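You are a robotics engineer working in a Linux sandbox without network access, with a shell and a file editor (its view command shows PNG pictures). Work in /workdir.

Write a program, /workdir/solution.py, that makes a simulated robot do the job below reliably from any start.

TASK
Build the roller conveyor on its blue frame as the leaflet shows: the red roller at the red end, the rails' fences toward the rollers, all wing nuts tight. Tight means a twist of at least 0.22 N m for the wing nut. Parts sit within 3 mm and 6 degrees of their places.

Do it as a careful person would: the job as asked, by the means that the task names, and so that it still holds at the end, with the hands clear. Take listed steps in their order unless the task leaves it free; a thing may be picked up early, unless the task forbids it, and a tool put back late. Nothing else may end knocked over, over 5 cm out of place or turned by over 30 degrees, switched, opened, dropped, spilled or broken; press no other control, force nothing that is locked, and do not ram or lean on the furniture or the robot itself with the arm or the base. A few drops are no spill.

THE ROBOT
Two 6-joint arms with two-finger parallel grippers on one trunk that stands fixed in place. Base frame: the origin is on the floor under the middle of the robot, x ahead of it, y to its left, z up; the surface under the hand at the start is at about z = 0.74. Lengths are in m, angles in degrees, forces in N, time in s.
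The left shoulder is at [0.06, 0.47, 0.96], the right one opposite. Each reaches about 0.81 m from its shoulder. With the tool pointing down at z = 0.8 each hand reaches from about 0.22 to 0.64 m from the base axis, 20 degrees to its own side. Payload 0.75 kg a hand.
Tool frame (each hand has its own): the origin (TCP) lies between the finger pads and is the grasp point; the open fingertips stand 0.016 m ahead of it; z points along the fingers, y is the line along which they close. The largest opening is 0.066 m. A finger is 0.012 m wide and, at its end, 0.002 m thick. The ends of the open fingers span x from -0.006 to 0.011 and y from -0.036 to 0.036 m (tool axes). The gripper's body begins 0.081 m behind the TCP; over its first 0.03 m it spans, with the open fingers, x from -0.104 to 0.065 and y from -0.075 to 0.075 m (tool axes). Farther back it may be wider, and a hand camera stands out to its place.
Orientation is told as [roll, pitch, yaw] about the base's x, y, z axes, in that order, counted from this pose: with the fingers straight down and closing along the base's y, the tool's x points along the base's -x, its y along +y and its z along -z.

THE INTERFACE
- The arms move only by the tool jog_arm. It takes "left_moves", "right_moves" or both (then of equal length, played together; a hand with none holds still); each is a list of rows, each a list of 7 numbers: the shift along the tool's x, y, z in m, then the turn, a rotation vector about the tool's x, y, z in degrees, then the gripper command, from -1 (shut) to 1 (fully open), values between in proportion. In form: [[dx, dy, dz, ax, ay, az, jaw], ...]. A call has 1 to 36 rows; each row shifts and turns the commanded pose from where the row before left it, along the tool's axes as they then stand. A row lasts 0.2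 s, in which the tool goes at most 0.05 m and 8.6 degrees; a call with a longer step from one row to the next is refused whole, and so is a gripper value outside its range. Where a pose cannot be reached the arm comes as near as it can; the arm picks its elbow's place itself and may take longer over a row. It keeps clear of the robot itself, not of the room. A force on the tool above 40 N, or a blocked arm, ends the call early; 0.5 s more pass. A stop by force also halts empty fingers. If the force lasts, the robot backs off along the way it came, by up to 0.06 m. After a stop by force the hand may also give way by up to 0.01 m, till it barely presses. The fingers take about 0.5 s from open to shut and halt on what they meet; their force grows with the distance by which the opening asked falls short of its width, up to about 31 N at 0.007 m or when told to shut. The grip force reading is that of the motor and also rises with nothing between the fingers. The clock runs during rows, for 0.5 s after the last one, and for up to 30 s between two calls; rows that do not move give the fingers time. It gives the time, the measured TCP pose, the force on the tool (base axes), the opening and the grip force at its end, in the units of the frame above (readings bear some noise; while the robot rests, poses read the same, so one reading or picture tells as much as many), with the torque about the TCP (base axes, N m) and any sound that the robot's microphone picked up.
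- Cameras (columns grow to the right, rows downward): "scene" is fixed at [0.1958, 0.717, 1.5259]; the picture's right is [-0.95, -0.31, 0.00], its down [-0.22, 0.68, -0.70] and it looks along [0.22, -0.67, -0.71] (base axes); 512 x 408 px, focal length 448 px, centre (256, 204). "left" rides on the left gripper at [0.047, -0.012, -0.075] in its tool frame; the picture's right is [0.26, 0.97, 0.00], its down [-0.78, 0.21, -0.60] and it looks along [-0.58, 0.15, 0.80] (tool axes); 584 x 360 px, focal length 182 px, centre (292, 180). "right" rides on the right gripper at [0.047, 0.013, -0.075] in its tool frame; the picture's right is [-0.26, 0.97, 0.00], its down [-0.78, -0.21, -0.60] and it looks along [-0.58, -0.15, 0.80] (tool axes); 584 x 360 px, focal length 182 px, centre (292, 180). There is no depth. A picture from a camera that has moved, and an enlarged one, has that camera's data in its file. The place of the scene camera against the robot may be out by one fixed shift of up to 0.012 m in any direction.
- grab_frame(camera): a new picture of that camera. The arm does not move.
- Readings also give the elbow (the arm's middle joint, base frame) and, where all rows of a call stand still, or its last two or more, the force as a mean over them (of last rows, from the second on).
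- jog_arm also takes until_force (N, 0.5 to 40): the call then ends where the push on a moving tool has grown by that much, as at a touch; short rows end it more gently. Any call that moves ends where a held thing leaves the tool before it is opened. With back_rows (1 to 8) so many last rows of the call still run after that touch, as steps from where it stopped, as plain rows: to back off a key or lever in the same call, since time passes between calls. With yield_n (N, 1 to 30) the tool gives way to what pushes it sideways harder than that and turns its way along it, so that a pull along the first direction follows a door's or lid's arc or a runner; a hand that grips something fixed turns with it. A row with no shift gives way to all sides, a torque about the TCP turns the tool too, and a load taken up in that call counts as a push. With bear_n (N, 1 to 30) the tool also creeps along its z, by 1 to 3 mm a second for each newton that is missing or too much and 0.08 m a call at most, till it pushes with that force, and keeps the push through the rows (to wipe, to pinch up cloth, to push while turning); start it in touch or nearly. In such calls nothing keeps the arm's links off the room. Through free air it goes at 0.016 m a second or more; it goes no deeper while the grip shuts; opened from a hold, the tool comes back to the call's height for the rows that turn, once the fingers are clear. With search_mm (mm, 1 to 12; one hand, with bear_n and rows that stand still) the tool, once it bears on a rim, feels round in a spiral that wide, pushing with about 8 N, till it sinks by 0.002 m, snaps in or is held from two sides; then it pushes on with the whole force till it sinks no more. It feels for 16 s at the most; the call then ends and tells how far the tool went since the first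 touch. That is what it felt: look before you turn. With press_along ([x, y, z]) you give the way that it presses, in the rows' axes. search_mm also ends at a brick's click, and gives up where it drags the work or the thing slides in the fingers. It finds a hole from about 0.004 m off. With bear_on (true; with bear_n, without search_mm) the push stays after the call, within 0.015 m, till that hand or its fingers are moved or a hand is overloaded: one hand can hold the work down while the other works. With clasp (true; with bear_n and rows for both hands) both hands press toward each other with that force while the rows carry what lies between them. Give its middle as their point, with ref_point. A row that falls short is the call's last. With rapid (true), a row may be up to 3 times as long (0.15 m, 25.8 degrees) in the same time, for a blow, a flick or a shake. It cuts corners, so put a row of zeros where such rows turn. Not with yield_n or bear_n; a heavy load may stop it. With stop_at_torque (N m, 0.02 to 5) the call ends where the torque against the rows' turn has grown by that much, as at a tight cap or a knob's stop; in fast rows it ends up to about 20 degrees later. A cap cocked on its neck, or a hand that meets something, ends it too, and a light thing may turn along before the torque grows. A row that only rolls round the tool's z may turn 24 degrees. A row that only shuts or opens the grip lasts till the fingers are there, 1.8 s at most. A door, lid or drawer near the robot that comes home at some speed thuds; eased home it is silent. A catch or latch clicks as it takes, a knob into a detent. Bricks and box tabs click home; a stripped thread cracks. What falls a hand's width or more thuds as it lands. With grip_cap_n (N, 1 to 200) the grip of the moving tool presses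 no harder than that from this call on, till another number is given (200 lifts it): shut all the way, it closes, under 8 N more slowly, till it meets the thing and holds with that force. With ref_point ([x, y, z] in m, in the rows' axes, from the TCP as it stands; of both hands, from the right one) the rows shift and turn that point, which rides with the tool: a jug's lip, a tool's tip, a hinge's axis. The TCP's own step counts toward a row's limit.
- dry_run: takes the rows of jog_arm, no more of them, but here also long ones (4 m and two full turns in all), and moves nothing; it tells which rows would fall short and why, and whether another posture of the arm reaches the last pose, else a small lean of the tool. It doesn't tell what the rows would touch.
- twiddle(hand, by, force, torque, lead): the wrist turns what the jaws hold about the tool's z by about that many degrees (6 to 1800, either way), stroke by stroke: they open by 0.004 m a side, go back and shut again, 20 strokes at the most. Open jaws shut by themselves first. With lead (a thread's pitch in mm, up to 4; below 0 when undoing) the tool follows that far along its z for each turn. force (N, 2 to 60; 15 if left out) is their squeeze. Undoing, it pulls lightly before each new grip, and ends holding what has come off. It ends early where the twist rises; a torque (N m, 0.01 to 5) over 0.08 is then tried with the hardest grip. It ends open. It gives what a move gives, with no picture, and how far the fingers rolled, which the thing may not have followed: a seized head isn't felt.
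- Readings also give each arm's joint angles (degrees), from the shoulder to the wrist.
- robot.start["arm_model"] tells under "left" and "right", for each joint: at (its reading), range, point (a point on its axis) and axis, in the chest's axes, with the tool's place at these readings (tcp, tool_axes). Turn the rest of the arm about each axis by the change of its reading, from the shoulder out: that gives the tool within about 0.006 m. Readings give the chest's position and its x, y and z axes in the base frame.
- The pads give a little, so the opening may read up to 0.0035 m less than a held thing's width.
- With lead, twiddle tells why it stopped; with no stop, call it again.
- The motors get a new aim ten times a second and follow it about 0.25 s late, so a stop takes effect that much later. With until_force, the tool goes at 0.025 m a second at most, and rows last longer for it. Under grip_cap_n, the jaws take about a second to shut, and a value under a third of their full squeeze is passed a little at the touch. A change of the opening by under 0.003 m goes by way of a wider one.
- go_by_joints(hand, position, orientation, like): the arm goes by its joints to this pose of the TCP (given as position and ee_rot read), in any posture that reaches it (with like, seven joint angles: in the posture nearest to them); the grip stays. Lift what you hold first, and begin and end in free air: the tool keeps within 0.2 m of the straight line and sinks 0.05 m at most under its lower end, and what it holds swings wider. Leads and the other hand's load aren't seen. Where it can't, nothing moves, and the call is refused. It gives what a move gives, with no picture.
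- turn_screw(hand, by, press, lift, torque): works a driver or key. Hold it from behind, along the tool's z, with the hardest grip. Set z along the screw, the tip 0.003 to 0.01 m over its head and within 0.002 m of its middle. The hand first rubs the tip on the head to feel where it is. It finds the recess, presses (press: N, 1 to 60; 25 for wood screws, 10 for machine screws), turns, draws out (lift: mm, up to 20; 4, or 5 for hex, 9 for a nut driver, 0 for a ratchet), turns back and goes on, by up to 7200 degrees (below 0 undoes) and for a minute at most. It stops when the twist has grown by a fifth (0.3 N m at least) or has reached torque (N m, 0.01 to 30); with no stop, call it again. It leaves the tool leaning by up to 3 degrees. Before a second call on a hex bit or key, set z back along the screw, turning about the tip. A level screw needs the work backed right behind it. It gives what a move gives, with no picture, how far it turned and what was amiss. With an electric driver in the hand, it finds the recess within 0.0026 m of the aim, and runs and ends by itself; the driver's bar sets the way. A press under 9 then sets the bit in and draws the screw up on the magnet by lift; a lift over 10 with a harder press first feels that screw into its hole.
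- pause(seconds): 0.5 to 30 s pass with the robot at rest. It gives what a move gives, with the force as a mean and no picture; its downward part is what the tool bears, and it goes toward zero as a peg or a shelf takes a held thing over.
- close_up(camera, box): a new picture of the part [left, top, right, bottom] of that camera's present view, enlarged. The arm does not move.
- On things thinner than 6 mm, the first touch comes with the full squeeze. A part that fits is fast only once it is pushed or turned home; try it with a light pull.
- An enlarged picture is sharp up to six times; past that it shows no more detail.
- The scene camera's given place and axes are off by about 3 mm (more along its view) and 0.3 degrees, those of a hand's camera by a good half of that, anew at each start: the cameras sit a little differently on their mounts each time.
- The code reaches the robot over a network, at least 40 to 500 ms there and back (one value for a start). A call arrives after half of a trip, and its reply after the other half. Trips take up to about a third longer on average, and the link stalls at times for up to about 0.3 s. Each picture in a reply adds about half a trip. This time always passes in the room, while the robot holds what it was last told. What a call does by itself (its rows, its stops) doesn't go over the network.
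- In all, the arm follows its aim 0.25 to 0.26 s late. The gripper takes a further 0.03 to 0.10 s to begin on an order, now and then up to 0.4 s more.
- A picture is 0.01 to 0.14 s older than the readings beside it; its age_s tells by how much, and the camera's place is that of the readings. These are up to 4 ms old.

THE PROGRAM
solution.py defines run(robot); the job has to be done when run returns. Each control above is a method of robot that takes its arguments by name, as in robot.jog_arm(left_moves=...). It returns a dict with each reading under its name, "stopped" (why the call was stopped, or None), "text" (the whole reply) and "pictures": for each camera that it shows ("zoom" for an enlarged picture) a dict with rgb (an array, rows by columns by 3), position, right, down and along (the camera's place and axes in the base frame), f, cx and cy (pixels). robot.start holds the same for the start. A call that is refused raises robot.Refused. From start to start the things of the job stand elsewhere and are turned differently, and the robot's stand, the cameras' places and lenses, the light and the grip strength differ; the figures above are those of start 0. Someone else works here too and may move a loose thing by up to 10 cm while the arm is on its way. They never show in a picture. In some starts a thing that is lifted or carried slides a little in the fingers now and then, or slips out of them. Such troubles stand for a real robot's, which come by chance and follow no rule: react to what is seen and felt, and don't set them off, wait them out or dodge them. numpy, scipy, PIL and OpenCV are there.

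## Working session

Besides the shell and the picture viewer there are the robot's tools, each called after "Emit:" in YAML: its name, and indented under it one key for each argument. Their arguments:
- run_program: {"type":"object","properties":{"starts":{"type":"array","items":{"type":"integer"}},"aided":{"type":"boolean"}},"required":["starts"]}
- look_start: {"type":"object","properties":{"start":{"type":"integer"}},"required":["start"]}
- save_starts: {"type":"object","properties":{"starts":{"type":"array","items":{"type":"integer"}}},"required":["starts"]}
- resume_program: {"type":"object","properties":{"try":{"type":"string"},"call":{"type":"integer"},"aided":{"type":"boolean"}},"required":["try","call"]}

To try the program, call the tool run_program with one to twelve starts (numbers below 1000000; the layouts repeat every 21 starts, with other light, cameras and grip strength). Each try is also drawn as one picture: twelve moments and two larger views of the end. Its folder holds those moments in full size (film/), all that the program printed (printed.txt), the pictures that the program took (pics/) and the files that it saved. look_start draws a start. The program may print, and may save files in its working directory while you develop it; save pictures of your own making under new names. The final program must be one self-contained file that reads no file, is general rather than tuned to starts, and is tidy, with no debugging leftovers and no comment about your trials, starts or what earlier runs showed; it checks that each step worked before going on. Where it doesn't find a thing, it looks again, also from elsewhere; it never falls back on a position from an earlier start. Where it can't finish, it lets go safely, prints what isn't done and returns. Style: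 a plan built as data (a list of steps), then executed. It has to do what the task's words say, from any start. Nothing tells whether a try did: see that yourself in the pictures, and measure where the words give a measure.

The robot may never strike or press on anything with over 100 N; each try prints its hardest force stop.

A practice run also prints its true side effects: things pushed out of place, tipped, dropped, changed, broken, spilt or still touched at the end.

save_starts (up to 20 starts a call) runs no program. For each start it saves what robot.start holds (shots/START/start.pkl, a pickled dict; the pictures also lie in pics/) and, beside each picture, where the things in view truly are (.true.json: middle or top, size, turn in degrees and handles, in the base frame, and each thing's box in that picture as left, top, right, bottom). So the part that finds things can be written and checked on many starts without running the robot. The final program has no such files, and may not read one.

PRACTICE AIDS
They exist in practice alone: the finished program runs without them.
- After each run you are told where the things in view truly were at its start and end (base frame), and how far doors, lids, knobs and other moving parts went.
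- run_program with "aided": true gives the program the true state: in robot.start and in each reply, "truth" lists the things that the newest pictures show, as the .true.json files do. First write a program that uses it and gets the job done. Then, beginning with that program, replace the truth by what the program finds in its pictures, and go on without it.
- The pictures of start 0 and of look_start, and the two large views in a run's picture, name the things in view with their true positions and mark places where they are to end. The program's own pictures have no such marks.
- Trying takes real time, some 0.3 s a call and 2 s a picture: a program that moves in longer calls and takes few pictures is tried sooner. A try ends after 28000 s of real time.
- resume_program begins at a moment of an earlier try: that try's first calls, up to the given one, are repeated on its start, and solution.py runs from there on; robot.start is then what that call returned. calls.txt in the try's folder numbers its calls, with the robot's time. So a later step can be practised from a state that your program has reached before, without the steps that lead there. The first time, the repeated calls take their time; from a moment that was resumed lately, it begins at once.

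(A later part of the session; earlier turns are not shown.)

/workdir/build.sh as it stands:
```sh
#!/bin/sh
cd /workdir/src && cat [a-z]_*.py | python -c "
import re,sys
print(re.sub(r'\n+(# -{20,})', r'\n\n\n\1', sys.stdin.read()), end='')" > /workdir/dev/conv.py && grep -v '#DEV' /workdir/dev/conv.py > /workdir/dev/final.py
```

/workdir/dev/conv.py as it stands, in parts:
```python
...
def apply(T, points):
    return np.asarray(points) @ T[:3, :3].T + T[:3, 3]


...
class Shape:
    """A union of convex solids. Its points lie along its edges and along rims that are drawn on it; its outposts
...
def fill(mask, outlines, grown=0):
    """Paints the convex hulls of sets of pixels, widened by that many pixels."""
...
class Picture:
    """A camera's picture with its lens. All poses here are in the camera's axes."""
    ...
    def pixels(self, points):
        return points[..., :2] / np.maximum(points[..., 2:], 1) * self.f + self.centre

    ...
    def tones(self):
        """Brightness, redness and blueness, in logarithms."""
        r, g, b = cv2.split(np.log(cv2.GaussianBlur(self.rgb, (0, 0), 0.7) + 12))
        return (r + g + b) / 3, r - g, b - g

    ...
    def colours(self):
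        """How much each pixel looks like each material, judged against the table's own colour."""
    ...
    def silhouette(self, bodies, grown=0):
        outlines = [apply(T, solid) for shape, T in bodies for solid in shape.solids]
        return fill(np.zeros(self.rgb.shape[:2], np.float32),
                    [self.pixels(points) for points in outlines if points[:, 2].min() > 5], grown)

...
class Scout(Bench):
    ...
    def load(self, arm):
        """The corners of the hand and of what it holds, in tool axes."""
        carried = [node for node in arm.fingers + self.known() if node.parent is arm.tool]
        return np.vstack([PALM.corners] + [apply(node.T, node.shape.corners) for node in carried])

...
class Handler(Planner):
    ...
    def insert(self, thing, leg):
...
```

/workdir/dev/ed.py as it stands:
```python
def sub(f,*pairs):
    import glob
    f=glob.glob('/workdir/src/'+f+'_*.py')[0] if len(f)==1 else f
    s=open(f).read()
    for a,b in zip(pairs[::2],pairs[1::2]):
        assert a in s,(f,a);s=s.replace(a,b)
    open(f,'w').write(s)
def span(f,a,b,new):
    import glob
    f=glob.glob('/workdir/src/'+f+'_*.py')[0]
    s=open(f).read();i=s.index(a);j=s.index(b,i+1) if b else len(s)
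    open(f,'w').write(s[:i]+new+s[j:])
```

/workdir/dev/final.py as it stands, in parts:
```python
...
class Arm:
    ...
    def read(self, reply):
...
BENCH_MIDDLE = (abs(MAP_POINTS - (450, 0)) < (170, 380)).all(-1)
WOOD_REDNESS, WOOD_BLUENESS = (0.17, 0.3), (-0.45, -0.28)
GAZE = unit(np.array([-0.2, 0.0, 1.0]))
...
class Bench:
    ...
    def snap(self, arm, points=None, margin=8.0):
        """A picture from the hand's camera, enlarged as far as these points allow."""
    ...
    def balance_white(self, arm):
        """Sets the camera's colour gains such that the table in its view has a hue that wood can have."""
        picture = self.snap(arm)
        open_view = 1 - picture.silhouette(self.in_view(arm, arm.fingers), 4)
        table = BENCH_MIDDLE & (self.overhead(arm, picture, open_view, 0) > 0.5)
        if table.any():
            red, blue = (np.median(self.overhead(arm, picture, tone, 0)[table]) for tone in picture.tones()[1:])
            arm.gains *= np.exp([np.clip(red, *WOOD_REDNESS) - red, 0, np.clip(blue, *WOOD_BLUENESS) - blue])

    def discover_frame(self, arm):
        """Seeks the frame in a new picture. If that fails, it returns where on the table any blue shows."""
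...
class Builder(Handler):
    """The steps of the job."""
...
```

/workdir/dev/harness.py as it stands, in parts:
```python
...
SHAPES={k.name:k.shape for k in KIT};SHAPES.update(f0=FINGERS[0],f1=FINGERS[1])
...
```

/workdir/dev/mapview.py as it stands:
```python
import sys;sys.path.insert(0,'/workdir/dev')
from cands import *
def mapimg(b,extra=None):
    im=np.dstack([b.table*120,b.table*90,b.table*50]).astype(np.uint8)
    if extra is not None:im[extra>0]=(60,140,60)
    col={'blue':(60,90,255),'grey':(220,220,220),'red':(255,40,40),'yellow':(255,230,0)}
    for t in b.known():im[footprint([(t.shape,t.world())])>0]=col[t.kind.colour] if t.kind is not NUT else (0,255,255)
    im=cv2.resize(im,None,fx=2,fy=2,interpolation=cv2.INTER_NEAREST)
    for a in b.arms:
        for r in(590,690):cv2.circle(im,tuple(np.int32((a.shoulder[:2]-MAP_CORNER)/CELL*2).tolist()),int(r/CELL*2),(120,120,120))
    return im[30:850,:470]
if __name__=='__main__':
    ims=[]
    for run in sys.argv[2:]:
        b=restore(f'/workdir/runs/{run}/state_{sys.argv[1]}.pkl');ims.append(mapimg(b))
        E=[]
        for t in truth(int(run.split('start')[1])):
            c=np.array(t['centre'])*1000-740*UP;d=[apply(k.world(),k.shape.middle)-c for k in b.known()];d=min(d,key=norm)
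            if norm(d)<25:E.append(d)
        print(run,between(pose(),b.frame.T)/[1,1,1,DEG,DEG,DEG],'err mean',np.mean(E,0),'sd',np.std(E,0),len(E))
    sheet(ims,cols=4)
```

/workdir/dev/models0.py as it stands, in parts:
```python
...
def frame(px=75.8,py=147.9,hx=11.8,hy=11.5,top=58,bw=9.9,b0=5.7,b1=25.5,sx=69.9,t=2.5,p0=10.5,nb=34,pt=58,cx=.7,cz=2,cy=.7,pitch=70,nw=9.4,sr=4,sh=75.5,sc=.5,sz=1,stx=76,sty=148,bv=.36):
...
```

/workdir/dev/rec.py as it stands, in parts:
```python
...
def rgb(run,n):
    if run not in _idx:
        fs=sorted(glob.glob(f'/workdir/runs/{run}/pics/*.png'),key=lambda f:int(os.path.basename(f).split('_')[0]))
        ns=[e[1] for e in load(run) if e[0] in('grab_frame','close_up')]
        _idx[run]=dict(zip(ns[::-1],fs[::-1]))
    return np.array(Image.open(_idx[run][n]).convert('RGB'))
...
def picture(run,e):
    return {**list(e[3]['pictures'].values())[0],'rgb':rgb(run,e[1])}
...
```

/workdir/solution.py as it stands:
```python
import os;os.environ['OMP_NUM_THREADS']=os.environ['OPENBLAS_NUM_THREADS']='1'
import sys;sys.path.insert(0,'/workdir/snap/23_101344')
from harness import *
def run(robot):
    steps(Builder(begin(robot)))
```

View /tmp/m.png

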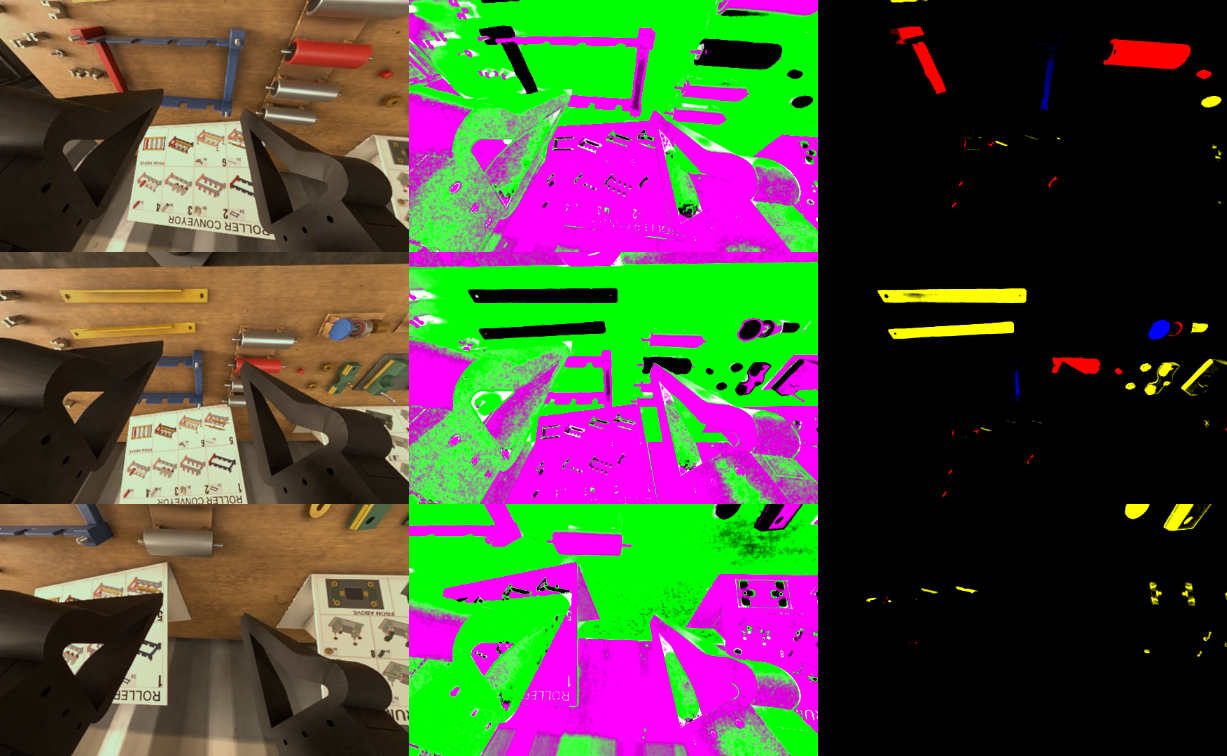

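```bash
cd /workdir; export OMP_NUM_THREADS=1 OPENBLAS_NUM_THREADS=1; cat > dev/cast4.py <<'E'
import sys;sys.path.insert(0,'dev')
from show import *
import glob
D=[]
blue=Shape([s for s in FRAME.shape.solids if s[:,1].max()>-130 and s[:,2].max()<70],30)
for d in sorted(os.listdir('runs')):
    if d[:3] not in('024','025','032'):continue
    L=load(d);pics={e[1]:e for e in L if e[0]=='grab_frame'};done=set()
    for e in L:
        if e[0]=='fit' and e[2]['kind']=='frame' and e[2]['quality']>.63 and e[1] in pics:
            cam=list(pics[e[1]][3]['pictures'])[0]
            if cam in done:continue
            done.add(cam);P=picture(d,pics[e[1]]);p=Picture(P);T=e[2]['T']
            op=1-p.silhouette([(SHAPES[s],t) for s,t in e[2]['blockers']],4)
            tab=(fill(np.zeros((360,584),np.float32),[p.pixels(apply(T,box((-140,100),(-350,350),[0])))])*op)>0
            h=np.array([np.median(x[tab]) for x in p.tones()[1:]])
            p=Picture(P,np.exp([.23-h[0],0,-.37-h[1]]));l,r,b=p.tones();w=(r>0.1)&(r<.6)&(b<-.2)&(b>-2.6*r)
            m=cv2.erode(p.silhouette([(blue,T)])*op,np.ones((3,3)))>0
            r,b=r/np.median(r[w]),b/np.median(b[w]);leaf=(l>np.median(l[w])+.35)&(op>0)&(r<.6)
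            D.append((d+cam,np.r_[h,np.median(r[m]),np.median(b[m]),p.colours()['blue'][m].mean(),Picture(P).colours()['blue'][m].mean(),np.percentile(r[leaf],10),np.percentile(b[leaf],10)]))
            if len(done)==2:break
D.sort(key=lambda x:x[1][4])
for x in D[:6]+D[-2:]:print(*x)
M=np.array([x[1] for x in D]);print(M.mean(0),M.min(0),M.max(0),sep='\n')
E
timeout 200 python -W ignore dev/cast4.py
```

```text
025_start71left [ 0.2  -0.27 -0.5  -0.52  0.35  0.54  0.1   0.26]
024_start35right [ 0.25 -0.39 -0.52 -0.64  0.4   0.3   0.12  0.21]
032_start110left [ 0.51 -0.5  -0.5  -0.62  0.4   0.   -0.72  0.21]
024_start35left [ 0.25 -0.34 -0.49 -0.52  0.41  0.32 -0.01  0.22]
032_start129left [ 0.23 -0.38 -0.55 -0.57  0.41  0.4   0.04  0.21]
025_start60left [ 0.24 -0.31 -0.57 -0.65  0.45  0.4   0.04  0.2 ]
032_start136left [ 0.24 -0.29 -1.07 -0.81  0.82  0.81 -0.01  0.18]
032_start134right [ 0.27 -0.4  -1.14 -0.93  0.86  0.78 -0.19 -0.05]
[ 0.24 -0.36 -0.78 -0.74  0.6   0.54 -0.02  0.13]
[ 0.14 -0.5  -1.14 -0.93  0.35  0.   -0.72 -0.16]
[ 0.51 -0.27 -0.49 -0.52  0.86  0.81  0.16  0.27]
```

```bash
cd /workdir; export OMP_NUM_THREADS=1 OPENBLAS_NUM_THREADS=1; (timeout 170 python dev/dry.py 2 3 10 11 13 15 > /tmp/d1.txt 2>&1 &  timeout 170 python dev/dry.py 12 19 14 8 7 5 > /tmp/d2.txt 2>&1; wait); cat /tmp/d1.txt /tmp/d2.txt
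```

```text
2 42s  raL0* raL10* <-120 c0.0/0 c0.0/0> buR0 buR15 buR5 buR5* buL10 buR20 buR50!* buR5* buL0 buR0* buL5 buR5* buL0 nuR0* nuL0* nuR5* nuL0* roL0 roL0 roL0 roL5/11 raL0 raL10 nuL0 nuL0 nuR0 nuR0 <105 c0.9/15 c0.3/0> ctr[0.7, 0.4, 0.0, 0.0]
3 40s  raL0* raL10* <-120 c0.0/0 c0.0/0> buR0 buR10 buR5 buR25 buR20 buR10* buL5 buR35!* buL15 buR5* buL5 nuR5* nuL5* nuR10* nuL5* roL0 roL0 roL0 roL10/14 raL5 raL10 <-48 c0.4/0 c0.4/0> nuL0 nuL0 nuR0 nuR0 <153 c0.9/10 c0.3/0> ctr[0.7, 0.6, 0.1, 0.0]
10 34s  raL5* raR0* <-120 c0.0/0 c0.0/0> buR0 buR0 buR0 buR5 buR0 buR15 buR10 buR30!* buL5 nuR10* nuL0* nuR15* nuL0* roL5/11* roR7/5* roL10/18 roL0/10 roL0 roR0 raR10 raL5 nuL0 nuL0 nuR0 nuR0 <105 c0.3/0 c0.5/5> ctr[0.0, 0.4, 1.1, 0.2]
11 47s  raL5* raL5* <-120 c0.0/0 c0.0/0> buR0 buR10 buR5 buR20 buR15 buL45* buL0 buR20* buL0 buR20* buL0 nuR5* nuL0* nuR5* nuL0* roL0/5 roL0 roL0 roL10/14 raL5 raL5 nuL0 nuL0 nuR0 nuR0 <105 c0.6/10 c0.3/0> ctr[0.5, 0.6, 0.1, 0.0]
12 36s  raR0* raL20* <-120 c0.0/0 c0.1/5> buR0 buR5 buR0 buR15 buR5 buR30 buR25 buR20* buL15 nuR5* nuL5* nuR5* nuL5* roL10/14* roR18/15* roL15/21 roL11/14 roL18/10 roR0 raR20 raL10 <-48 c0.4/0 c0.4/0> nuL0 nuL0 nuR0 nuR0 <153 c0.4/5 c1.1/20> ctr[0.2, 1.1, 2.4, 0.7]
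19 84s  nuR0* raL0* raL15* <-120 c0.0/0 c0.0/0> buR0 buR10 buR0 buR20 buR15 buR10* buL15 buR25 buR10* buL5 nuR15* nuL5* nuR20* nuL5* roL5/16 roL0/5 roL10/0 roL20/25 raL20 raR10 nuL0 nuL0 nuR0 nuR0 <105 c0.7/10 c0.4/5> ctr[0.7, 2.5, 0.9, 0.2]
14 32s  raL0* raR0* <-120 c0.0/0 c0.0/0> buR0 buR0 buR0 buR5 buR5 buR20 buR20 buR30 nuR0* nuL0* nuR0* nuL0* roL5/7* roR7/5* roL10/18 roL0/5 roL7/5 roR0 raR0 raL0 nuL0 nuL0 nuR0 nuR0 <105 c0.4/0 c0.4/0> ctr[0.0, 0.3, 0.7, 0.1]
```

```bash
cd /workdir; export OMP_NUM_THREADS=1 OPENBLAS_NUM_THREADS=1; python - <<'E'
import sys;sys.path.insert(0,'dev')
from ed import *
sub('f','WOOD_REDNESS, WOOD_BLUENESS = (0.17, 0.3), (-0.45, -0.28)','WOOD_REDNESS, WOOD_BLUENESS = 0.23, -0.36',
'[np.clip(red, *WOOD_REDNESS) - red, 0, np.clip(blue, *WOOD_BLUENESS) - blue]','[WOOD_REDNESS - red, 0, WOOD_BLUENESS - blue]',
'has a hue that wood can have','has the hue of wood')
E
./build.sh && cp dev/final.py solution.py && cp dev/final.py snap/final_B.py; grep -c 'LOG\|DEV\|NOTE(\|SAVE' solution.py; python -m pyflakes solution.py 2>&1 | head; awk 'length>125' solution.py | wc -l
cat > /tmp/t.py <<'E'
import sys;sys.path[:0]=['/workdir','/workdir/dev']
import solution as S, numpy as np
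from rec import load,picture
for run in('032_start110','032_start141','024_start23'):
  L=load(run)
  class Rb:pass
  r=Rb();r.start=L[0][3];b=S.Builder(r)
  for arm in b.arms:
    e=next(e for e in L if e[0]=='grab_frame' and e[2]['camera']==arm.name)
    arm.read([x for x in L if x[0]=='jog_arm' and x[1]<e[1]][-1][3])
    r.grab_frame=lambda camera:{'pictures':{camera:picture(run,e)}}
    b.balance_white(arm);b.frame.known=False;b.discover_frame(arm);print(run,arm.name,arm.gains,b.frame.known,b.frame.T[:3,3],b.snap(arm).rgb.dtype)
E
python /tmp/t.py; df -h /workdir | tail -1
```

```text
0
python3.13: No module named pyflakes
0
032_start110 right [0.94321185 1.         1.02401869] True [ 5.08141868e+02 -2.97507968e+01 -3.75750135e-04] float32
032_start110 left [0.74723912 1.         1.15022826] True [ 5.05448915e+02 -2.66331453e+01 -6.75909946e-04] float32
032_start141 right [1.07926186 1.         0.97515601] True [ 5.00496952e+02 -2.17399175e+01 -7.99959839e-04] float32
032_start141 left [1.03699491 1.         0.97632867] True [ 5.12512604e+02 -3.64695302e+01 -4.01179040e-04] float32
024_start23 right [0.88168705 1.         1.13744014] True [ 5.02287448e+02  7.44536869e+01 -3.78440897e-04] float32
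024_start23 left [0.98430186 1.         1.04351733] True [5.23302643e+02 7.80705992e+01 9.36452362e-04] float32
/dev/vda        252G   26G   56G  31% /
```

Emit:
run_program:
  starts: [200,201,202,203,204,205,206,207,208,209,210,211]

```text
start 200: the program ran to its end; ended at 2289 s after 1411 calls; force stops 0; side effects: none; picture: runs/033_start200/film.png
truly, at the start (base frame, m): saddle bush middle [0.618, -0.148, 0.754], turned 99.0 degrees; saddle bush middle [0.518, -0.257, 0.754], turned 127.0 degrees; saddle bush middle [0.416, -0.232, 0.754], turned -179.0 degrees; saddle bush middle [0.441, -0.153, 0.754], turned -170.0 degrees; saddle bush middle [0.414, -0.331, 0.754], turned -126.0 degrees; saddle bush middle [0.633, 0.025, 0.754], turned -131.0 degrees; saddle bush middle [0.357, -0.198, 0.754], turned -94.0 degrees; saddle bush middle [0.679, -0.292, 0.754], turned 7.0 degrees; steel roller middle [0.392, 0.39, 0.775], turned 8.0 degrees; steel roller middle [0.605, 0.42, 0.775], turned 8.0 degrees; steel roller middle [0.534, 0.41, 0.775], turned 8.0 degrees; brake roller middle [0.463, 0.4, 0.775], turned 8.0 degrees; guide rail middle [0.377, 0.035, 0.755], turned -94.0 degrees; guide rail middle [0.309, -0.05, 0.755], turned -94.0 degrees; wing nut middle [0.352, -0.275, 0.75], turned -60.0 degrees; wing nut middle [0.495, -0.135, 0.75], turned 85.0 degrees
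truly, at the end (base frame, m): saddle bush middle [0.427, 0.177, 0.786], turned 89.0 degrees; saddle bush middle [0.562, -0.036, 0.786], turned -91.0 degrees; saddle bush middle [0.565, 0.105, 0.786], turned 89.0 degrees; saddle bush middle [0.426, 0.107, 0.786], turned -91.0 degrees; steel roller middle [0.493, 0.036, 0.789], turned 89.0 degrees; steel roller middle [0.498, 0.176, 0.789], turned 89.0 degrees; steel roller middle [0.495, 0.106, 0.789], turned 89.0 degrees; brake roller middle [0.492, -0.035, 0.789], turned 89.0 degrees; guide rail middle [0.571, 0.068, 0.815], turned -91.0 degrees; guide rail middle [0.42, 0.073, 0.815], turned 89.0 degrees; wing nut middle [0.567, -0.079, 0.814], turned -1.0 degrees; wing nut middle [0.415, -0.075, 0.814], turned -171.0 degrees; wing nut middle [0.574, 0.217, 0.814], turned -81.0 degrees; wing nut middle [0.422, 0.221, 0.814], turned 85.0 degrees; end disc middle [0.36, 0.545, 0.779], turned -90.0 degrees; ball bearing middle [0.36, 0.592, 0.775], turned -90.0 degrees
Trying to set a saddle bush into its notch: the saddle bush is not where it was thought to be.
The conveyor is built.

start 201: the program ran to its end; ended at 2401 s after 1489 calls; force stops 0; side effects: none; picture: runs/033_start201/film.png
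truly, at the start (base frame, m): saddle bush middle [0.445, -0.296, 0.754], turned -174.0 degrees; saddle bush middle [0.381, -0.276, 0.754], turned -149.0 degrees; saddle bush middle [0.353, -0.357, 0.754], turned -90.0 degrees; saddle bush middle [0.501, -0.22, 0.754], turned 124.0 degrees; saddle bush middle [0.643, -0.257, 0.754], turned 145.0 degrees; saddle bush middle [0.462, -0.342, 0.754], turned -88.0 degrees; saddle bush middle [0.393, -0.423, 0.754], turned 129.0 degrees; saddle bush middle [0.677, -0.367, 0.754], turned 97.0 degrees; steel roller middle [0.476, 0.268, 0.775], turned 12.0 degrees; steel roller middle [0.688, 0.312, 0.775], turned 12.0 degrees; steel roller middle [0.617, 0.297, 0.775], turned 12.0 degrees; brake roller middle [0.547, 0.283, 0.775], turned 12.0 degrees; guide rail middle [0.421, -0.058, 0.755], turned -85.0 degrees; guide rail middle [0.345, -0.071, 0.755], turned -92.0 degrees; wing nut middle [0.41, -0.35, 0.75], turned -71.0 degrees; wing nut middle [0.581, -0.323, 0.75], turned -137.0 degrees
truly, at the end (base frame, m): saddle bush middle [0.613, -0.139, 0.786], turned -90.0 degrees; saddle bush middle [0.473, -0.139, 0.786], turned -90.0 degrees; saddle bush middle [0.613, -0.068, 0.786], turned 90.0 degrees; saddle bush middle [0.612, 0.002, 0.786], turned 90.0 degrees; saddle bush middle [0.473, -0.069, 0.786], turned -90.0 degrees; steel roller middle [0.544, -0.068, 0.789], turned -90.0 degrees; steel roller middle [0.542, 0.071, 0.789], turned 90.0 degrees; steel roller middle [0.543, 0.002, 0.789], turned 90.0 degrees; brake roller middle [0.543, -0.139, 0.789], turned -90.0 degrees; guide rail middle [0.619, -0.033, 0.815], turned -90.0 degrees; guide rail middle [0.467, -0.035, 0.815], turned 90.0 degrees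; wing nut middle [0.467, -0.182, 0.814], turned -2.0 degrees; wing nut middle [0.466, 0.114, 0.814], turned -101.0 degrees; wing nut middle [0.618, 0.114, 0.814], turned -88.0 degrees; wing nut middle [0.619, -0.182, 0.814], turned 162.0 degrees; ball bearing middle [0.41, 0.492, 0.775], turned -90.0 degrees
Trying to screw a wing nut tight at the blue end: the wing nut has not taken the thread.
The conveyor is built.

start 202: the program ran to its end; ended at 1356 s after 781 calls; force stops 0; side effects: none; picture: runs/033_start202/film.png
truly, at the start (base frame, m): saddle bush middle [0.467, -0.248, 0.754], turned -11.0 degrees; saddle bush middle [0.345, -0.306, 0.754], turned 122.0 degrees; saddle bush middle [0.639, -0.209, 0.754], turned -74.0 degrees; saddle bush middle [0.644, -0.11, 0.754], turned -78.0 degrees; saddle bush middle [0.544, -0.257, 0.754], turned 10.0 degrees; saddle bush middle [0.43, -0.347, 0.754], turned 81.0 degrees; saddle bush middle [0.356, -0.383, 0.754], turned -94.0 degrees; saddle bush middle [0.566, -0.362, 0.754], turned 91.0 degrees; steel roller middle [0.328, 0.258, 0.775], turned -4.0 degrees; steel roller middle [0.543, 0.241, 0.775], turned -4.0 degrees; steel roller middle [0.471, 0.247, 0.775], turned -4.0 degrees; brake roller middle [0.4, 0.252, 0.775], turned -4.0 degrees; guide rail middle [0.377, -0.008, 0.755], turned -96.0 degrees; guide rail middle [0.296, -0.054, 0.755], turned -89.0 degrees; wing nut middle [0.292, -0.314, 0.75], turned 89.0 degrees; wing nut middle [0.45, -0.403, 0.75], turned -35.0 degrees
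truly, at the end (base frame, m): saddle bush middle [0.567, -0.134, 0.786], turned 90.0 degrees; saddle bush middle [0.566, 0.006, 0.786], turned 90.0 degrees; saddle bush middle [0.565, 0.075, 0.786], turned -90.0 degrees; saddle bush middle [0.426, 0.074, 0.786], turned -90.0 degrees; saddle bush middle [0.428, -0.135, 0.786], turned 90.0 degrees; saddle bush middle [0.427, -0.065, 0.786], turned 90.0 degrees; saddle bush middle [0.566, -0.065, 0.786], turned 90.0 degrees; saddle bush middle [0.427, 0.005, 0.786], turned 90.0 degrees; steel roller middle [0.328, 0.258, 0.775], turned -4.0 degrees; steel roller middle [0.543, 0.241, 0.775], turned -4.0 degrees; steel roller middle [0.471, 0.247, 0.775], turned -4.0 degrees; brake roller middle [0.4, 0.252, 0.775], turned -4.0 degrees; guide rail middle [0.636, -0.237, 0.755], turned -90.0 degrees; guide rail middle [0.268, -0.057, 0.755], turned -90.0 degrees; wing nut middle [0.292, -0.314, 0.75], turned 89.0 degrees; wing nut middle [0.45, -0.403, 0.75], turned -35.0 degrees
Trying to set a saddle bush into its notch: the saddle bush is not where it was thought to be.
Trying to lay the other parts ready for the hands that will fit them: the wing nut has slipped out.
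Trying to lay the other parts ready for the hands that will fit them: the wing nut cannot be gripped.
Trying to lay the other parts ready for the hands that will fit them: the wing nut cannot be gripped.
Trying to lay the other parts ready for the hands that will fit them: the wing nut cannot be gripped.
Trying to lay the other parts ready for the hands that will fit them: the wing nut cannot be gripped.
Trying to lay the other parts ready for the hands that will fit them: the wing nut cannot be gripped.
Trying to lay the other parts ready for the hands that will fit them: the wing nut cannot be gripped.
Trying to lay the other parts ready for the hands that will fit them: the wing nut cannot be gripped.
Not done: lay the other parts ready for the hands that will fit them; lay a steel roller into its bushes; lay a steel roller into its bushes; lay a steel roller into its bushes; lay the red roller in at the red end; put a guide rail over its studs; put a guide rail over its studs; bring the blue end within reach; screw a wing nut tight at the blue end; screw a wing nut tight at the blue end; bring the red end within reach; screw a wing nut tight at the red end; screw a wing nut tight at the red end; centre the rollers between their bushes.

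start 203: the program ran to its end; ended at 2384 s after 1437 calls; force stops 0; side effects: none; picture: runs/033_start203/film.png
truly, at the start (base frame, m): saddle bush middle [0.715, -0.287, 0.754], turned -165.0 degrees; saddle bush middle [0.283, -0.335, 0.754], turned -58.0 degrees; saddle bush middle [0.592, -0.23, 0.754], turned 105.0 degrees; saddle bush middle [0.644, -0.223, 0.754], turned 28.0 degrees; saddle bush middle [0.429, -0.378, 0.754], turned 21.0 degrees; saddle bush middle [0.671, -0.357, 0.754], turned 59.0 degrees; saddle bush middle [0.345, -0.278, 0.754], turned -133.0 degrees; saddle bush middle [0.505, -0.376, 0.754], turned 46.0 degrees; steel roller middle [0.381, 0.231, 0.775], turned 8.0 degrees; steel roller middle [0.595, 0.262, 0.775], turned 8.0 degrees; steel roller middle [0.524, 0.252, 0.775], turned 8.0 degrees; brake roller middle [0.453, 0.241, 0.775], turned 8.0 degrees; guide rail middle [0.385, -0.081, 0.755], turned -88.0 degrees; guide rail middle [0.302, -0.044, 0.755], turned -84.0 degrees; wing nut middle [0.46, -0.299, 0.75], turned 30.0 degrees; wing nut middle [0.535, -0.303, 0.75], turned 66.0 degrees
truly, at the end (base frame, m): saddle bush middle [0.561, -0.067, 0.786], turned -90.0 degrees; saddle bush middle [0.562, 0.003, 0.786], turned 90.0 degrees; saddle bush middle [0.422, -0.136, 0.786], turned 89.0 degrees; saddle bush middle [0.423, 0.074, 0.786], turned 89.0 degrees; saddle bush middle [0.562, -0.137, 0.786], turned -91.0 degrees; saddle bush middle [0.422, -0.066, 0.786], turned 90.0 degrees; steel roller middle [0.492, -0.067, 0.789], turned -90.0 degrees; steel roller middle [0.493, 0.073, 0.789], turned 89.0 degrees; steel roller middle [0.492, 0.003, 0.789], turned 90.0 degrees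; brake roller middle [0.491, -0.136, 0.789], turned -91.0 degrees; guide rail middle [0.568, -0.031, 0.815], turned -91.0 degrees; guide rail middle [0.417, -0.031, 0.815], turned 89.0 degrees; wing nut middle [0.567, -0.18, 0.814], turned 164.0 degrees; wing nut middle [0.415, -0.179, 0.814], turned 179.0 degrees; wing nut middle [0.417, 0.117, 0.814], turned 79.0 degrees; wing nut middle [0.569, 0.116, 0.814], turned -88.0 degrees
Trying to bring the frame within reach: the guide rail is not where it was thought to be.
The conveyor is built.

start 204: the program ran to its end; ended at 2404 s after 1501 calls; force stops 0; side effects: none; picture: runs/033_start204/film.png
truly, at the start (base frame, m): saddle bush middle [0.534, -0.287, 0.754], turned -57.0 degrees; saddle bush middle [0.523, -0.212, 0.754], turned 5.0 degrees; saddle bush middle [0.358, -0.194, 0.754], turned -59.0 degrees; saddle bush middle [0.354, -0.248, 0.754], turned 73.0 degrees; saddle bush middle [0.634, -0.124, 0.754], turned -47.0 degrees; saddle bush middle [0.336, -0.315, 0.754], turned 126.0 degrees; saddle bush middle [0.453, -0.297, 0.754], turned -31.0 degrees; saddle bush middle [0.615, -0.275, 0.754], turned -23.0 degrees; steel roller middle [0.404, 0.291, 0.775], turned -1.0 degrees; steel roller middle [0.62, 0.289, 0.775], turned -1.0 degrees; steel roller middle [0.548, 0.289, 0.775], turned -1.0 degrees; brake roller middle [0.476, 0.29, 0.775], turned -1.0 degrees; guide rail middle [0.369, 0.013, 0.755], turned -93.0 degrees; guide rail middle [0.295, -0.122, 0.755], turned 89.0 degrees; wing nut middle [0.391, -0.357, 0.75], turned -36.0 degrees; wing nut middle [0.399, -0.428, 0.75], turned -23.0 degrees
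truly, at the end (base frame, m): saddle bush middle [0.563, -0.066, 0.786], turned 89.0 degrees; saddle bush middle [0.561, -0.136, 0.786], turned -91.0 degrees; saddle bush middle [0.421, -0.133, 0.786], turned 89.0 degrees; saddle bush middle [0.422, -0.064, 0.786], turned 89.0 degrees; saddle bush middle [0.563, 0.004, 0.786], turned 89.0 degrees; steel roller middle [0.493, -0.065, 0.789], turned 89.0 degrees; steel roller middle [0.495, 0.074, 0.789], turned 89.0 degrees; steel roller middle [0.492, 0.004, 0.789], turned 89.0 degrees; brake roller middle [0.491, -0.134, 0.789], turned -91.0 degrees; guide rail middle [0.417, -0.028, 0.815], turned 89.0 degrees; guide rail middle [0.569, -0.03, 0.815], turned -91.0 degrees; wing nut middle [0.414, -0.177, 0.814], turned -175.0 degrees; wing nut middle [0.566, -0.179, 0.814], turned 106.0 degrees; wing nut middle [0.572, 0.117, 0.814], turned -90.0 degrees; wing nut middle [0.42, 0.119, 0.814], turned -122.0 degrees; dust cap middle [0.495, 0.435, 0.748], turned 90.0 degrees
The conveyor is built.

start 205: the program ran to its end; ended at 2480 s after 1739 calls; force stops 0; side effects: none; picture: runs/033_start205/film.png
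truly, at the start (base frame, m): saddle bush middle [0.29, -0.111, 0.754], turned 20.0 degrees; saddle bush middle [0.536, -0.115, 0.754], turned 93.0 degrees; saddle bush middle [0.62, -0.124, 0.754], turned -58.0 degrees; saddle bush middle [0.528, -0.162, 0.754], turned 107.0 degrees; saddle bush middle [0.614, -0.206, 0.754], turned 73.0 degrees; saddle bush middle [0.443, -0.128, 0.754], turned -116.0 degrees; saddle bush middle [0.495, -0.105, 0.754], turned -148.0 degrees; saddle bush middle [0.352, -0.093, 0.754], turned 122.0 degrees; steel roller middle [0.378, 0.43, 0.775], turned 6.0 degrees; steel roller middle [0.593, 0.451, 0.775], turned 6.0 degrees; steel roller middle [0.522, 0.444, 0.775], turned 6.0 degrees; brake roller middle [0.45, 0.437, 0.775], turned 6.0 degrees; guide rail middle [0.365, 0.128, 0.755], turned -93.0 degrees; guide rail middle [0.298, 0.124, 0.755], turned -93.0 degrees; wing nut middle [0.354, -0.169, 0.75], turned -170.0 degrees; wing nut middle [0.496, -0.287, 0.75], turned -141.0 degrees
truly, at the end (base frame, m): saddle bush middle [0.426, 0.157, 0.786], turned 90.0 degrees; saddle bush middle [0.565, 0.157, 0.786], turned -90.0 degrees; saddle bush middle [0.426, 0.227, 0.786], turned -90.0 degrees; saddle bush middle [0.425, 0.017, 0.786], turned -90.0 degrees; saddle bush middle [0.425, 0.087, 0.786], turned 90.0 degrees; steel roller middle [0.496, 0.087, 0.789], turned 90.0 degrees; steel roller middle [0.496, 0.227, 0.789], turned 90.0 degrees; steel roller middle [0.496, 0.157, 0.789], turned 90.0 degrees; brake roller middle [0.495, 0.018, 0.789], turned 90.0 degrees; guide rail middle [0.571, 0.121, 0.815], turned -90.0 degrees; guide rail middle [0.419, 0.122, 0.815], turned 90.0 degrees; wing nut middle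 [0.419, -0.026, 0.814], turned 19.0 degrees; wing nut middle [0.571, -0.026, 0.814], turned 5.0 degrees; wing nut middle [0.419, 0.27, 0.814], turned -78.0 degrees; wing nut middle [0.571, 0.27, 0.814], turned 112.0 degrees; end disc middle [0.36, 0.595, 0.779], turned -90.0 degrees
Trying to put a guide rail over its studs: the left arm was stopped: stopped in row 8 (left hand): the held thing left the tool; the commanded pose is now the measured one.
Trying to screw a wing nut tight at the red end: the wing nut has not taken the thread.
The conveyor is built.

start 206: the program ran to its end; ended at 2307 s after 1543 calls; force stops 0; side effects: none; picture: runs/033_start206/film.png
truly, at the start (base frame, m): saddle bush middle [0.302, -0.246, 0.754], turned -47.0 degrees; saddle bush middle [0.675, -0.208, 0.754], turned -14.0 degrees; saddle bush middle [0.53, -0.201, 0.754], turned -159.0 degrees; saddle bush middle [0.35, -0.137, 0.754], turned 10.0 degrees; saddle bush middle [0.476, -0.272, 0.754], turned 62.0 degrees; saddle bush middle [0.416, -0.162, 0.754], turned 19.0 degrees; saddle bush middle [0.298, -0.135, 0.754], turned -2.0 degrees; saddle bush middle [0.626, -0.236, 0.754], turned -161.0 degrees; steel roller middle [0.322, 0.43, 0.775], turned -2.0 degrees; steel roller middle [0.538, 0.421, 0.775], turned -2.0 degrees; steel roller middle [0.466, 0.424, 0.775], turned -2.0 degrees; brake roller middle [0.394, 0.427, 0.775], turned -2.0 degrees; guide rail middle [0.362, 0.07, 0.755], turned -89.0 degrees; guide rail middle [0.289, 0.075, 0.755], turned -86.0 degrees; wing nut middle [0.503, -0.158, 0.75], turned 7.0 degrees; wing nut middle [0.421, -0.107, 0.75], turned 144.0 degrees
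truly, at the end (base frame, m): saddle bush middle [0.431, 0.223, 0.786], turned 87.0 degrees; saddle bush middle [0.57, 0.215, 0.786], turned 87.0 degrees; saddle bush middle [0.42, 0.014, 0.786], turned -93.0 degrees; saddle bush middle [0.427, 0.154, 0.786], turned 87.0 degrees; saddle bush middle [0.423, 0.083, 0.786], turned 87.0 degrees; saddle bush middle [0.566, 0.146, 0.786], turned 87.0 degrees; steel roller middle [0.494, 0.08, 0.789], turned 87.0 degrees; steel roller middle [0.501, 0.219, 0.789], turned 87.0 degrees; steel roller middle [0.497, 0.15, 0.789], turned 87.0 degrees; brake roller middle [0.491, 0.01, 0.789], turned 87.0 degrees; guide rail middle [0.419, 0.119, 0.815], turned 86.0 degrees; guide rail middle [0.572, 0.111, 0.815], turned -93.0 degrees; wing nut middle [0.579, 0.258, 0.814], turned -80.0 degrees; wing nut middle [0.411, -0.029, 0.814], turned -164.0 degrees; wing nut middle [0.427, 0.267, 0.814], turned -96.0 degrees; roller cradle middle [0.43, 0.425, 0.752], turned -92.0 degrees
The conveyor is built.

start 207: the program ran to its end; ended at 2802 s after 1579 calls; force stops 0; side effects: none; picture: runs/033_start207/film.png
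truly, at the start (base frame, m): saddle bush middle [0.516, -0.147, 0.754], turned 25.0 degrees; saddle bush middle [0.573, -0.261, 0.754], turned 123.0 degrees; saddle bush middle [0.467, -0.156, 0.754], turned 170.0 degrees; saddle bush middle [0.341, -0.113, 0.754], turned -134.0 degrees; saddle bush middle [0.327, 0.072, 0.754], turned 36.0 degrees; saddle bush middle [0.504, -0.337, 0.754], turned -165.0 degrees; saddle bush middle [0.359, -0.184, 0.754], turned -57.0 degrees; saddle bush middle [0.404, -0.183, 0.754], turned -176.0 degrees; steel roller middle [0.451, 0.361, 0.775], turned 23.0 degrees; steel roller middle [0.65, 0.447, 0.775], turned 23.0 degrees; steel roller middle [0.583, 0.419, 0.775], turned 23.0 degrees; brake roller middle [0.517, 0.39, 0.775], turned 23.0 degrees; guide rail middle [0.386, 0.057, 0.755], turned -89.0 degrees; guide rail middle [0.279, 0.154, 0.755], turned -91.0 degrees; wing nut middle [0.4, -0.257, 0.75], turned -180.0 degrees; wing nut middle [0.488, -0.259, 0.75], turned 142.0 degrees
truly, at the end (base frame, m): saddle bush middle [0.57, 0.174, 0.786], turned -92.0 degrees; saddle bush middle [0.567, 0.104, 0.786], turned -92.0 degrees; saddle bush middle [0.43, 0.179, 0.786], turned -92.0 degrees; saddle bush middle [0.428, 0.109, 0.786], turned -92.0 degrees; steel roller middle [0.496, 0.037, 0.789], turned 88.0 degrees; steel roller middle [0.501, 0.177, 0.789], turned 88.0 degrees; steel roller middle [0.499, 0.107, 0.789], turned 88.0 degrees; brake roller middle [0.492, -0.034, 0.789], turned -92.0 degrees; guide rail middle [0.42, 0.074, 0.815], turned 88.0 degrees; guide rail middle [0.573, 0.068, 0.815], turned -92.0 degrees; wing nut middle [0.567, -0.079, 0.814], turned 0.0 degrees; wing nut middle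 [0.415, -0.073, 0.814], turned 13.0 degrees; wing nut middle [0.426, 0.222, 0.814], turned 90.0 degrees; wing nut middle [0.578, 0.217, 0.814], turned -76.0 degrees; end disc middle [0.36, 0.545, 0.779], turned -90.0 degrees; bearing cradle middle [0.36, 0.6, 0.753], turned -90.0 degrees
Trying to set a saddle bush into its notch: the saddle bush is not where it was thought to be.
The conveyor is built.

start 208: the program ran to its end; ended at 3201 s after 1701 calls; force stops 0; side effects: none; picture: runs/033_start208/film.png
truly, at the start (base frame, m): saddle bush middle [0.492, -0.301, 0.754], turned -76.0 degrees; saddle bush middle [0.48, -0.189, 0.754], turned -65.0 degrees; saddle bush middle [0.537, -0.295, 0.754], turned -89.0 degrees; saddle bush middle [0.589, -0.264, 0.754], turned 34.0 degrees; saddle bush middle [0.447, -0.384, 0.754], turned -52.0 degrees; saddle bush middle [0.607, -0.176, 0.754], turned 173.0 degrees; saddle bush middle [0.367, -0.243, 0.754], turned -165.0 degrees; saddle bush middle [0.635, -0.343, 0.754], turned 119.0 degrees; steel roller middle [0.418, 0.324, 0.775], turned 0.0 degrees; steel roller middle [0.634, 0.325, 0.775], turned 0.0 degrees; steel roller middle [0.562, 0.325, 0.775], turned 0.0 degrees; brake roller middle [0.49, 0.325, 0.775], turned 0.0 degrees; guide rail middle [0.429, 0.064, 0.755], turned -91.0 degrees; guide rail middle [0.345, 0.03, 0.755], turned -91.0 degrees; wing nut middle [0.343, -0.347, 0.75], turned 172.0 degrees; wing nut middle [0.436, -0.143, 0.75], turned 78.0 degrees
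truly, at the end (base frame, m): saddle bush middle [0.476, 0.126, 0.786], turned -91.0 degrees; saddle bush middle [0.614, 0.054, 0.786], turned 89.0 degrees; saddle bush middle [0.473, -0.083, 0.786], turned -91.0 degrees; steel roller middle [0.544, -0.015, 0.789], turned 89.0 degrees; steel roller middle [0.547, 0.125, 0.789], turned 89.0 degrees; steel roller middle [0.546, 0.055, 0.789], turned 89.0 degrees; brake roller middle [0.544, -0.084, 0.789], turned -91.0 degrees; guide rail middle [0.468, 0.022, 0.815], turned 89.0 degrees; guide rail middle [0.621, 0.019, 0.815], turned -91.0 degrees; wing nut middle [0.617, -0.129, 0.814], turned -10.0 degrees; wing nut middle [0.465, -0.126, 0.814], turned -178.0 degrees; wing nut middle [0.622, 0.167, 0.814], turned -81.0 degrees; wing nut middle [0.47, 0.169, 0.814], turned 88.0 degrees; end disc middle [0.41, 0.495, 0.779], turned -90.0 degrees; dust cap middle [0.545, 0.485, 0.748], turned 90.0 degrees; roller cradle middle [0.528, 0.325, 0.752], turned -90.0 degrees
Trying to bring the frame within reach: the guide rail is not where it was thought to be.
Trying to set a saddle bush into its notch: the saddle bush is not where it was thought to be.
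The conveyor is built.

start 209: the program ran to its end; ended at 2770 s after 1742 calls; force stops 0; side effects: none; picture: runs/033_start209/film.png
truly, at the start (base frame, m): saddle bush middle [0.563, -0.299, 0.754], turned -90.0 degrees; saddle bush middle [0.479, -0.284, 0.754], turned -133.0 degrees; saddle bush middle [0.611, -0.263, 0.754], turned 14.0 degrees; saddle bush middle [0.385, -0.349, 0.754], turned 41.0 degrees; saddle bush middle [0.473, -0.369, 0.754], turned 150.0 degrees; saddle bush middle [0.657, -0.27, 0.754], turned 161.0 degrees; saddle bush middle [0.335, -0.2, 0.754], turned -125.0 degrees; saddle bush middle [0.327, -0.342, 0.754], turned 32.0 degrees; steel roller middle [0.45, 0.38, 0.775], turned -16.0 degrees; steel roller middle [0.657, 0.321, 0.775], turned -16.0 degrees; steel roller middle [0.588, 0.34, 0.775], turned -16.0 degrees; brake roller middle [0.519, 0.36, 0.775], turned -16.0 degrees; guide rail middle [0.421, 0.084, 0.755], turned -91.0 degrees; guide rail middle [0.369, 0.035, 0.755], turned -93.0 degrees; wing nut middle [0.4, -0.283, 0.75], turned -120.0 degrees; wing nut middle [0.441, -0.23, 0.75], turned -162.0 degrees
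truly, at the end (base frame, m): saddle bush middle [0.476, 0.131, 0.786], turned -90.0 degrees; saddle bush middle [0.615, -0.009, 0.786], turned 90.0 degrees; saddle bush middle [0.476, -0.078, 0.786], turned 90.0 degrees; steel roller middle [0.546, -0.009, 0.789], turned 90.0 degrees; steel roller middle [0.548, 0.131, 0.789], turned -90.0 degrees; steel roller middle [0.548, 0.061, 0.789], turned -90.0 degrees; brake roller middle [0.548, -0.078, 0.789], turned 90.0 degrees; guide rail middle [0.47, 0.026, 0.815], turned 90.0 degrees; guide rail middle [0.622, 0.027, 0.815], turned -90.0 degrees; wing nut middle [0.622, -0.122, 0.814], turned -7.0 degrees; wing nut middle [0.47, -0.122, 0.814], turned 5.0 degrees; wing nut middle [0.47, 0.174, 0.814], turned 92.0 degrees; wing nut middle [0.622, 0.174, 0.814], turned -83.0 degrees; brass spacer middle [0.41, 0.596, 0.765], turned -90.0 degrees; bearing cradle middle [0.41, 0.55, 0.753], turned -90.0 degrees; thumb nut middle [0.53, 0.558, 0.747], turned 90.0 degrees
Trying to set a saddle bush into its notch: the saddle bush is not where it was thought to be.
The conveyor is built.

start 210: the program ran to its end; ended at 2258 s after 1394 calls; force stops 0; side effects: none; picture: runs/033_start210/film.png
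truly, at the start (base frame, m): saddle bush middle [0.43, -0.294, 0.754], turned 36.0 degrees; saddle bush middle [0.534, -0.198, 0.754], turned 50.0 degrees; saddle bush middle [0.48, -0.209, 0.754], turned 124.0 degrees; saddle bush middle [0.305, -0.124, 0.754], turned -143.0 degrees; saddle bush middle [0.518, -0.123, 0.754], turned -145.0 degrees; saddle bush middle [0.578, -0.262, 0.754], turned 82.0 degrees; saddle bush middle [0.351, -0.254, 0.754], turned 166.0 degrees; saddle bush middle [0.588, -0.138, 0.754], turned -17.0 degrees; steel roller middle [0.365, 0.336, 0.775], turned 6.0 degrees; steel roller middle [0.58, 0.359, 0.775], turned 6.0 degrees; steel roller middle [0.509, 0.351, 0.775], turned 6.0 degrees; brake roller middle [0.437, 0.344, 0.775], turned 6.0 degrees; guide rail middle [0.391, 0.053, 0.755], turned -90.0 degrees; guide rail middle [0.333, 0.07, 0.755], turned -86.0 degrees; wing nut middle [0.417, -0.184, 0.75], turned -162.0 degrees; wing nut middle [0.499, -0.278, 0.75], turned 4.0 degrees
truly, at the end (base frame, m): saddle bush middle [0.426, 0.175, 0.786], turned 90.0 degrees; saddle bush middle [0.566, 0.105, 0.786], turned 90.0 degrees; saddle bush middle [0.567, -0.035, 0.786], turned -90.0 degrees; saddle bush middle [0.427, 0.106, 0.786], turned 90.0 degrees; saddle bush middle [0.566, 0.175, 0.786], turned -90.0 degrees; steel roller middle [0.497, 0.035, 0.789], turned 90.0 degrees; steel roller middle [0.497, 0.175, 0.789], turned 90.0 degrees; steel roller middle [0.497, 0.106, 0.789], turned 90.0 degrees; brake roller middle [0.496, -0.035, 0.789], turned 90.0 degrees; guide rail middle [0.421, 0.071, 0.815], turned 90.0 degrees; guide rail middle [0.572, 0.07, 0.815], turned -90.0 degrees; wing nut middle [0.42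, -0.077, 0.814], turned 8.0 degrees; wing nut middle [0.573, 0.218, 0.814], turned 100.0 degrees; wing nut middle [0.572, -0.078, 0.814], turned 177.0 degrees; wing nut middle [0.421, 0.219, 0.814], turned -96.0 degrees; end disc middle [0.36, 0.545, 0.779], turned -90.0 degrees
Trying to bring the frame within reach: the guide rail is not where it was thought to be.
The conveyor is built.

start 211: the program ran to its end; ended at 2861 s after 1353 calls; force stops 0; side effects: none; picture: runs/033_start211/film.png
truly, at the start (base frame, m): saddle bush middle [0.359, -0.265, 0.754], turned 86.0 degrees; saddle bush middle [0.629, -0.192, 0.754], turned 131.0 degrees; saddle bush middle [0.43, -0.164, 0.754], turned -80.0 degrees; saddle bush middle [0.348, -0.325, 0.754], turned 165.0 degrees; saddle bush middle [0.379, -0.169, 0.754], turned -108.0 degrees; saddle bush middle [0.618, -0.124, 0.754], turned 152.0 degrees; saddle bush middle [0.702, -0.209, 0.754], turned 168.0 degrees; saddle bush middle [0.441, -0.261, 0.754], turned -57.0 degrees; steel roller middle [0.329, 0.433, 0.775], turned -22.0 degrees; steel roller middle [0.53, 0.353, 0.775], turned -22.0 degrees; steel roller middle [0.463, 0.38, 0.775], turned -22.0 degrees; brake roller middle [0.396, 0.406, 0.775], turned -22.0 degrees; guide rail middle [0.352, 0.059, 0.755], turned -92.0 degrees; guide rail middle [0.283, 0.073, 0.755], turned -92.0 degrees; wing nut middle [0.308, -0.253, 0.75], turned -71.0 degrees; wing nut middle [0.492, -0.153, 0.75], turned -71.0 degrees
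truly, at the end (base frame, m): saddle bush middle [0.421, 0.033, 0.786], turned 86.0 degrees; saddle bush middle [0.431, 0.172, 0.786], turned 86.0 degrees; saddle bush middle [0.426, 0.103, 0.786], turned -94.0 degrees; saddle bush middle [0.555, -0.046, 0.786], turned -94.0 degrees; saddle bush middle [0.416, -0.037, 0.786], turned -94.0 degrees; saddle bush middle [0.565, 0.093, 0.786], turned 86.0 degrees; steel roller middle [0.49, 0.028, 0.789], turned -94.0 degrees; steel roller middle [0.499, 0.167, 0.789], turned -94.0 degrees; steel roller middle [0.494, 0.098, 0.789], turned -94.0 degrees; brake roller middle [0.485, -0.042, 0.789], turned -94.0 degrees; guide rail middle [0.568, 0.058, 0.815], turned -94.0 degrees; guide rail middle [0.238, 0.075, 0.752], turned -93.0 degrees; wing nut middle [0.308, -0.253, 0.75], turned -71.0 degrees; wing nut middle [0.458, 0.261, 0.75], turned -180.0 degrees; wing nut middle [0.544, -0.313, 0.75], turned 83.0 degrees; wing nut middle [0.333, 0.279, 0.75], turned 150.0 degrees
Trying to bring the frame within reach: the left arm was stopped: stopped in row 8 (left hand): the held thing left the tool; the commanded pose is now the measured one.
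Trying to put a guide rail over its studs: no guide rail can be brought to its place.
Trying to put a guide rail over its studs: no guide rail can be brought to its place.
Trying to put a guide rail over its studs: no guide rail can be brought to its place.
Trying to put a guide rail over its studs: no guide rail can be brought to its place.
Trying to put a guide rail over its studs: no guide rail can be brought to its place.
Trying to put a guide rail over its studs: no guide rail can be brought to its place.
Trying to put a guide rail over its studs: no guide rail can be brought to its place.
Trying to put a guide rail over its studs: no guide rail can be brought to its place.
Not done: put a guide rail over its studs; bring the blue end within reach; screw a wing nut tight at the blue end; screw a wing nut tight at the blue end; bring the red end within reach; screw a wing nut tight at the red end; screw a wing nut tight at the red end; centre the rollers between their bushes.
```

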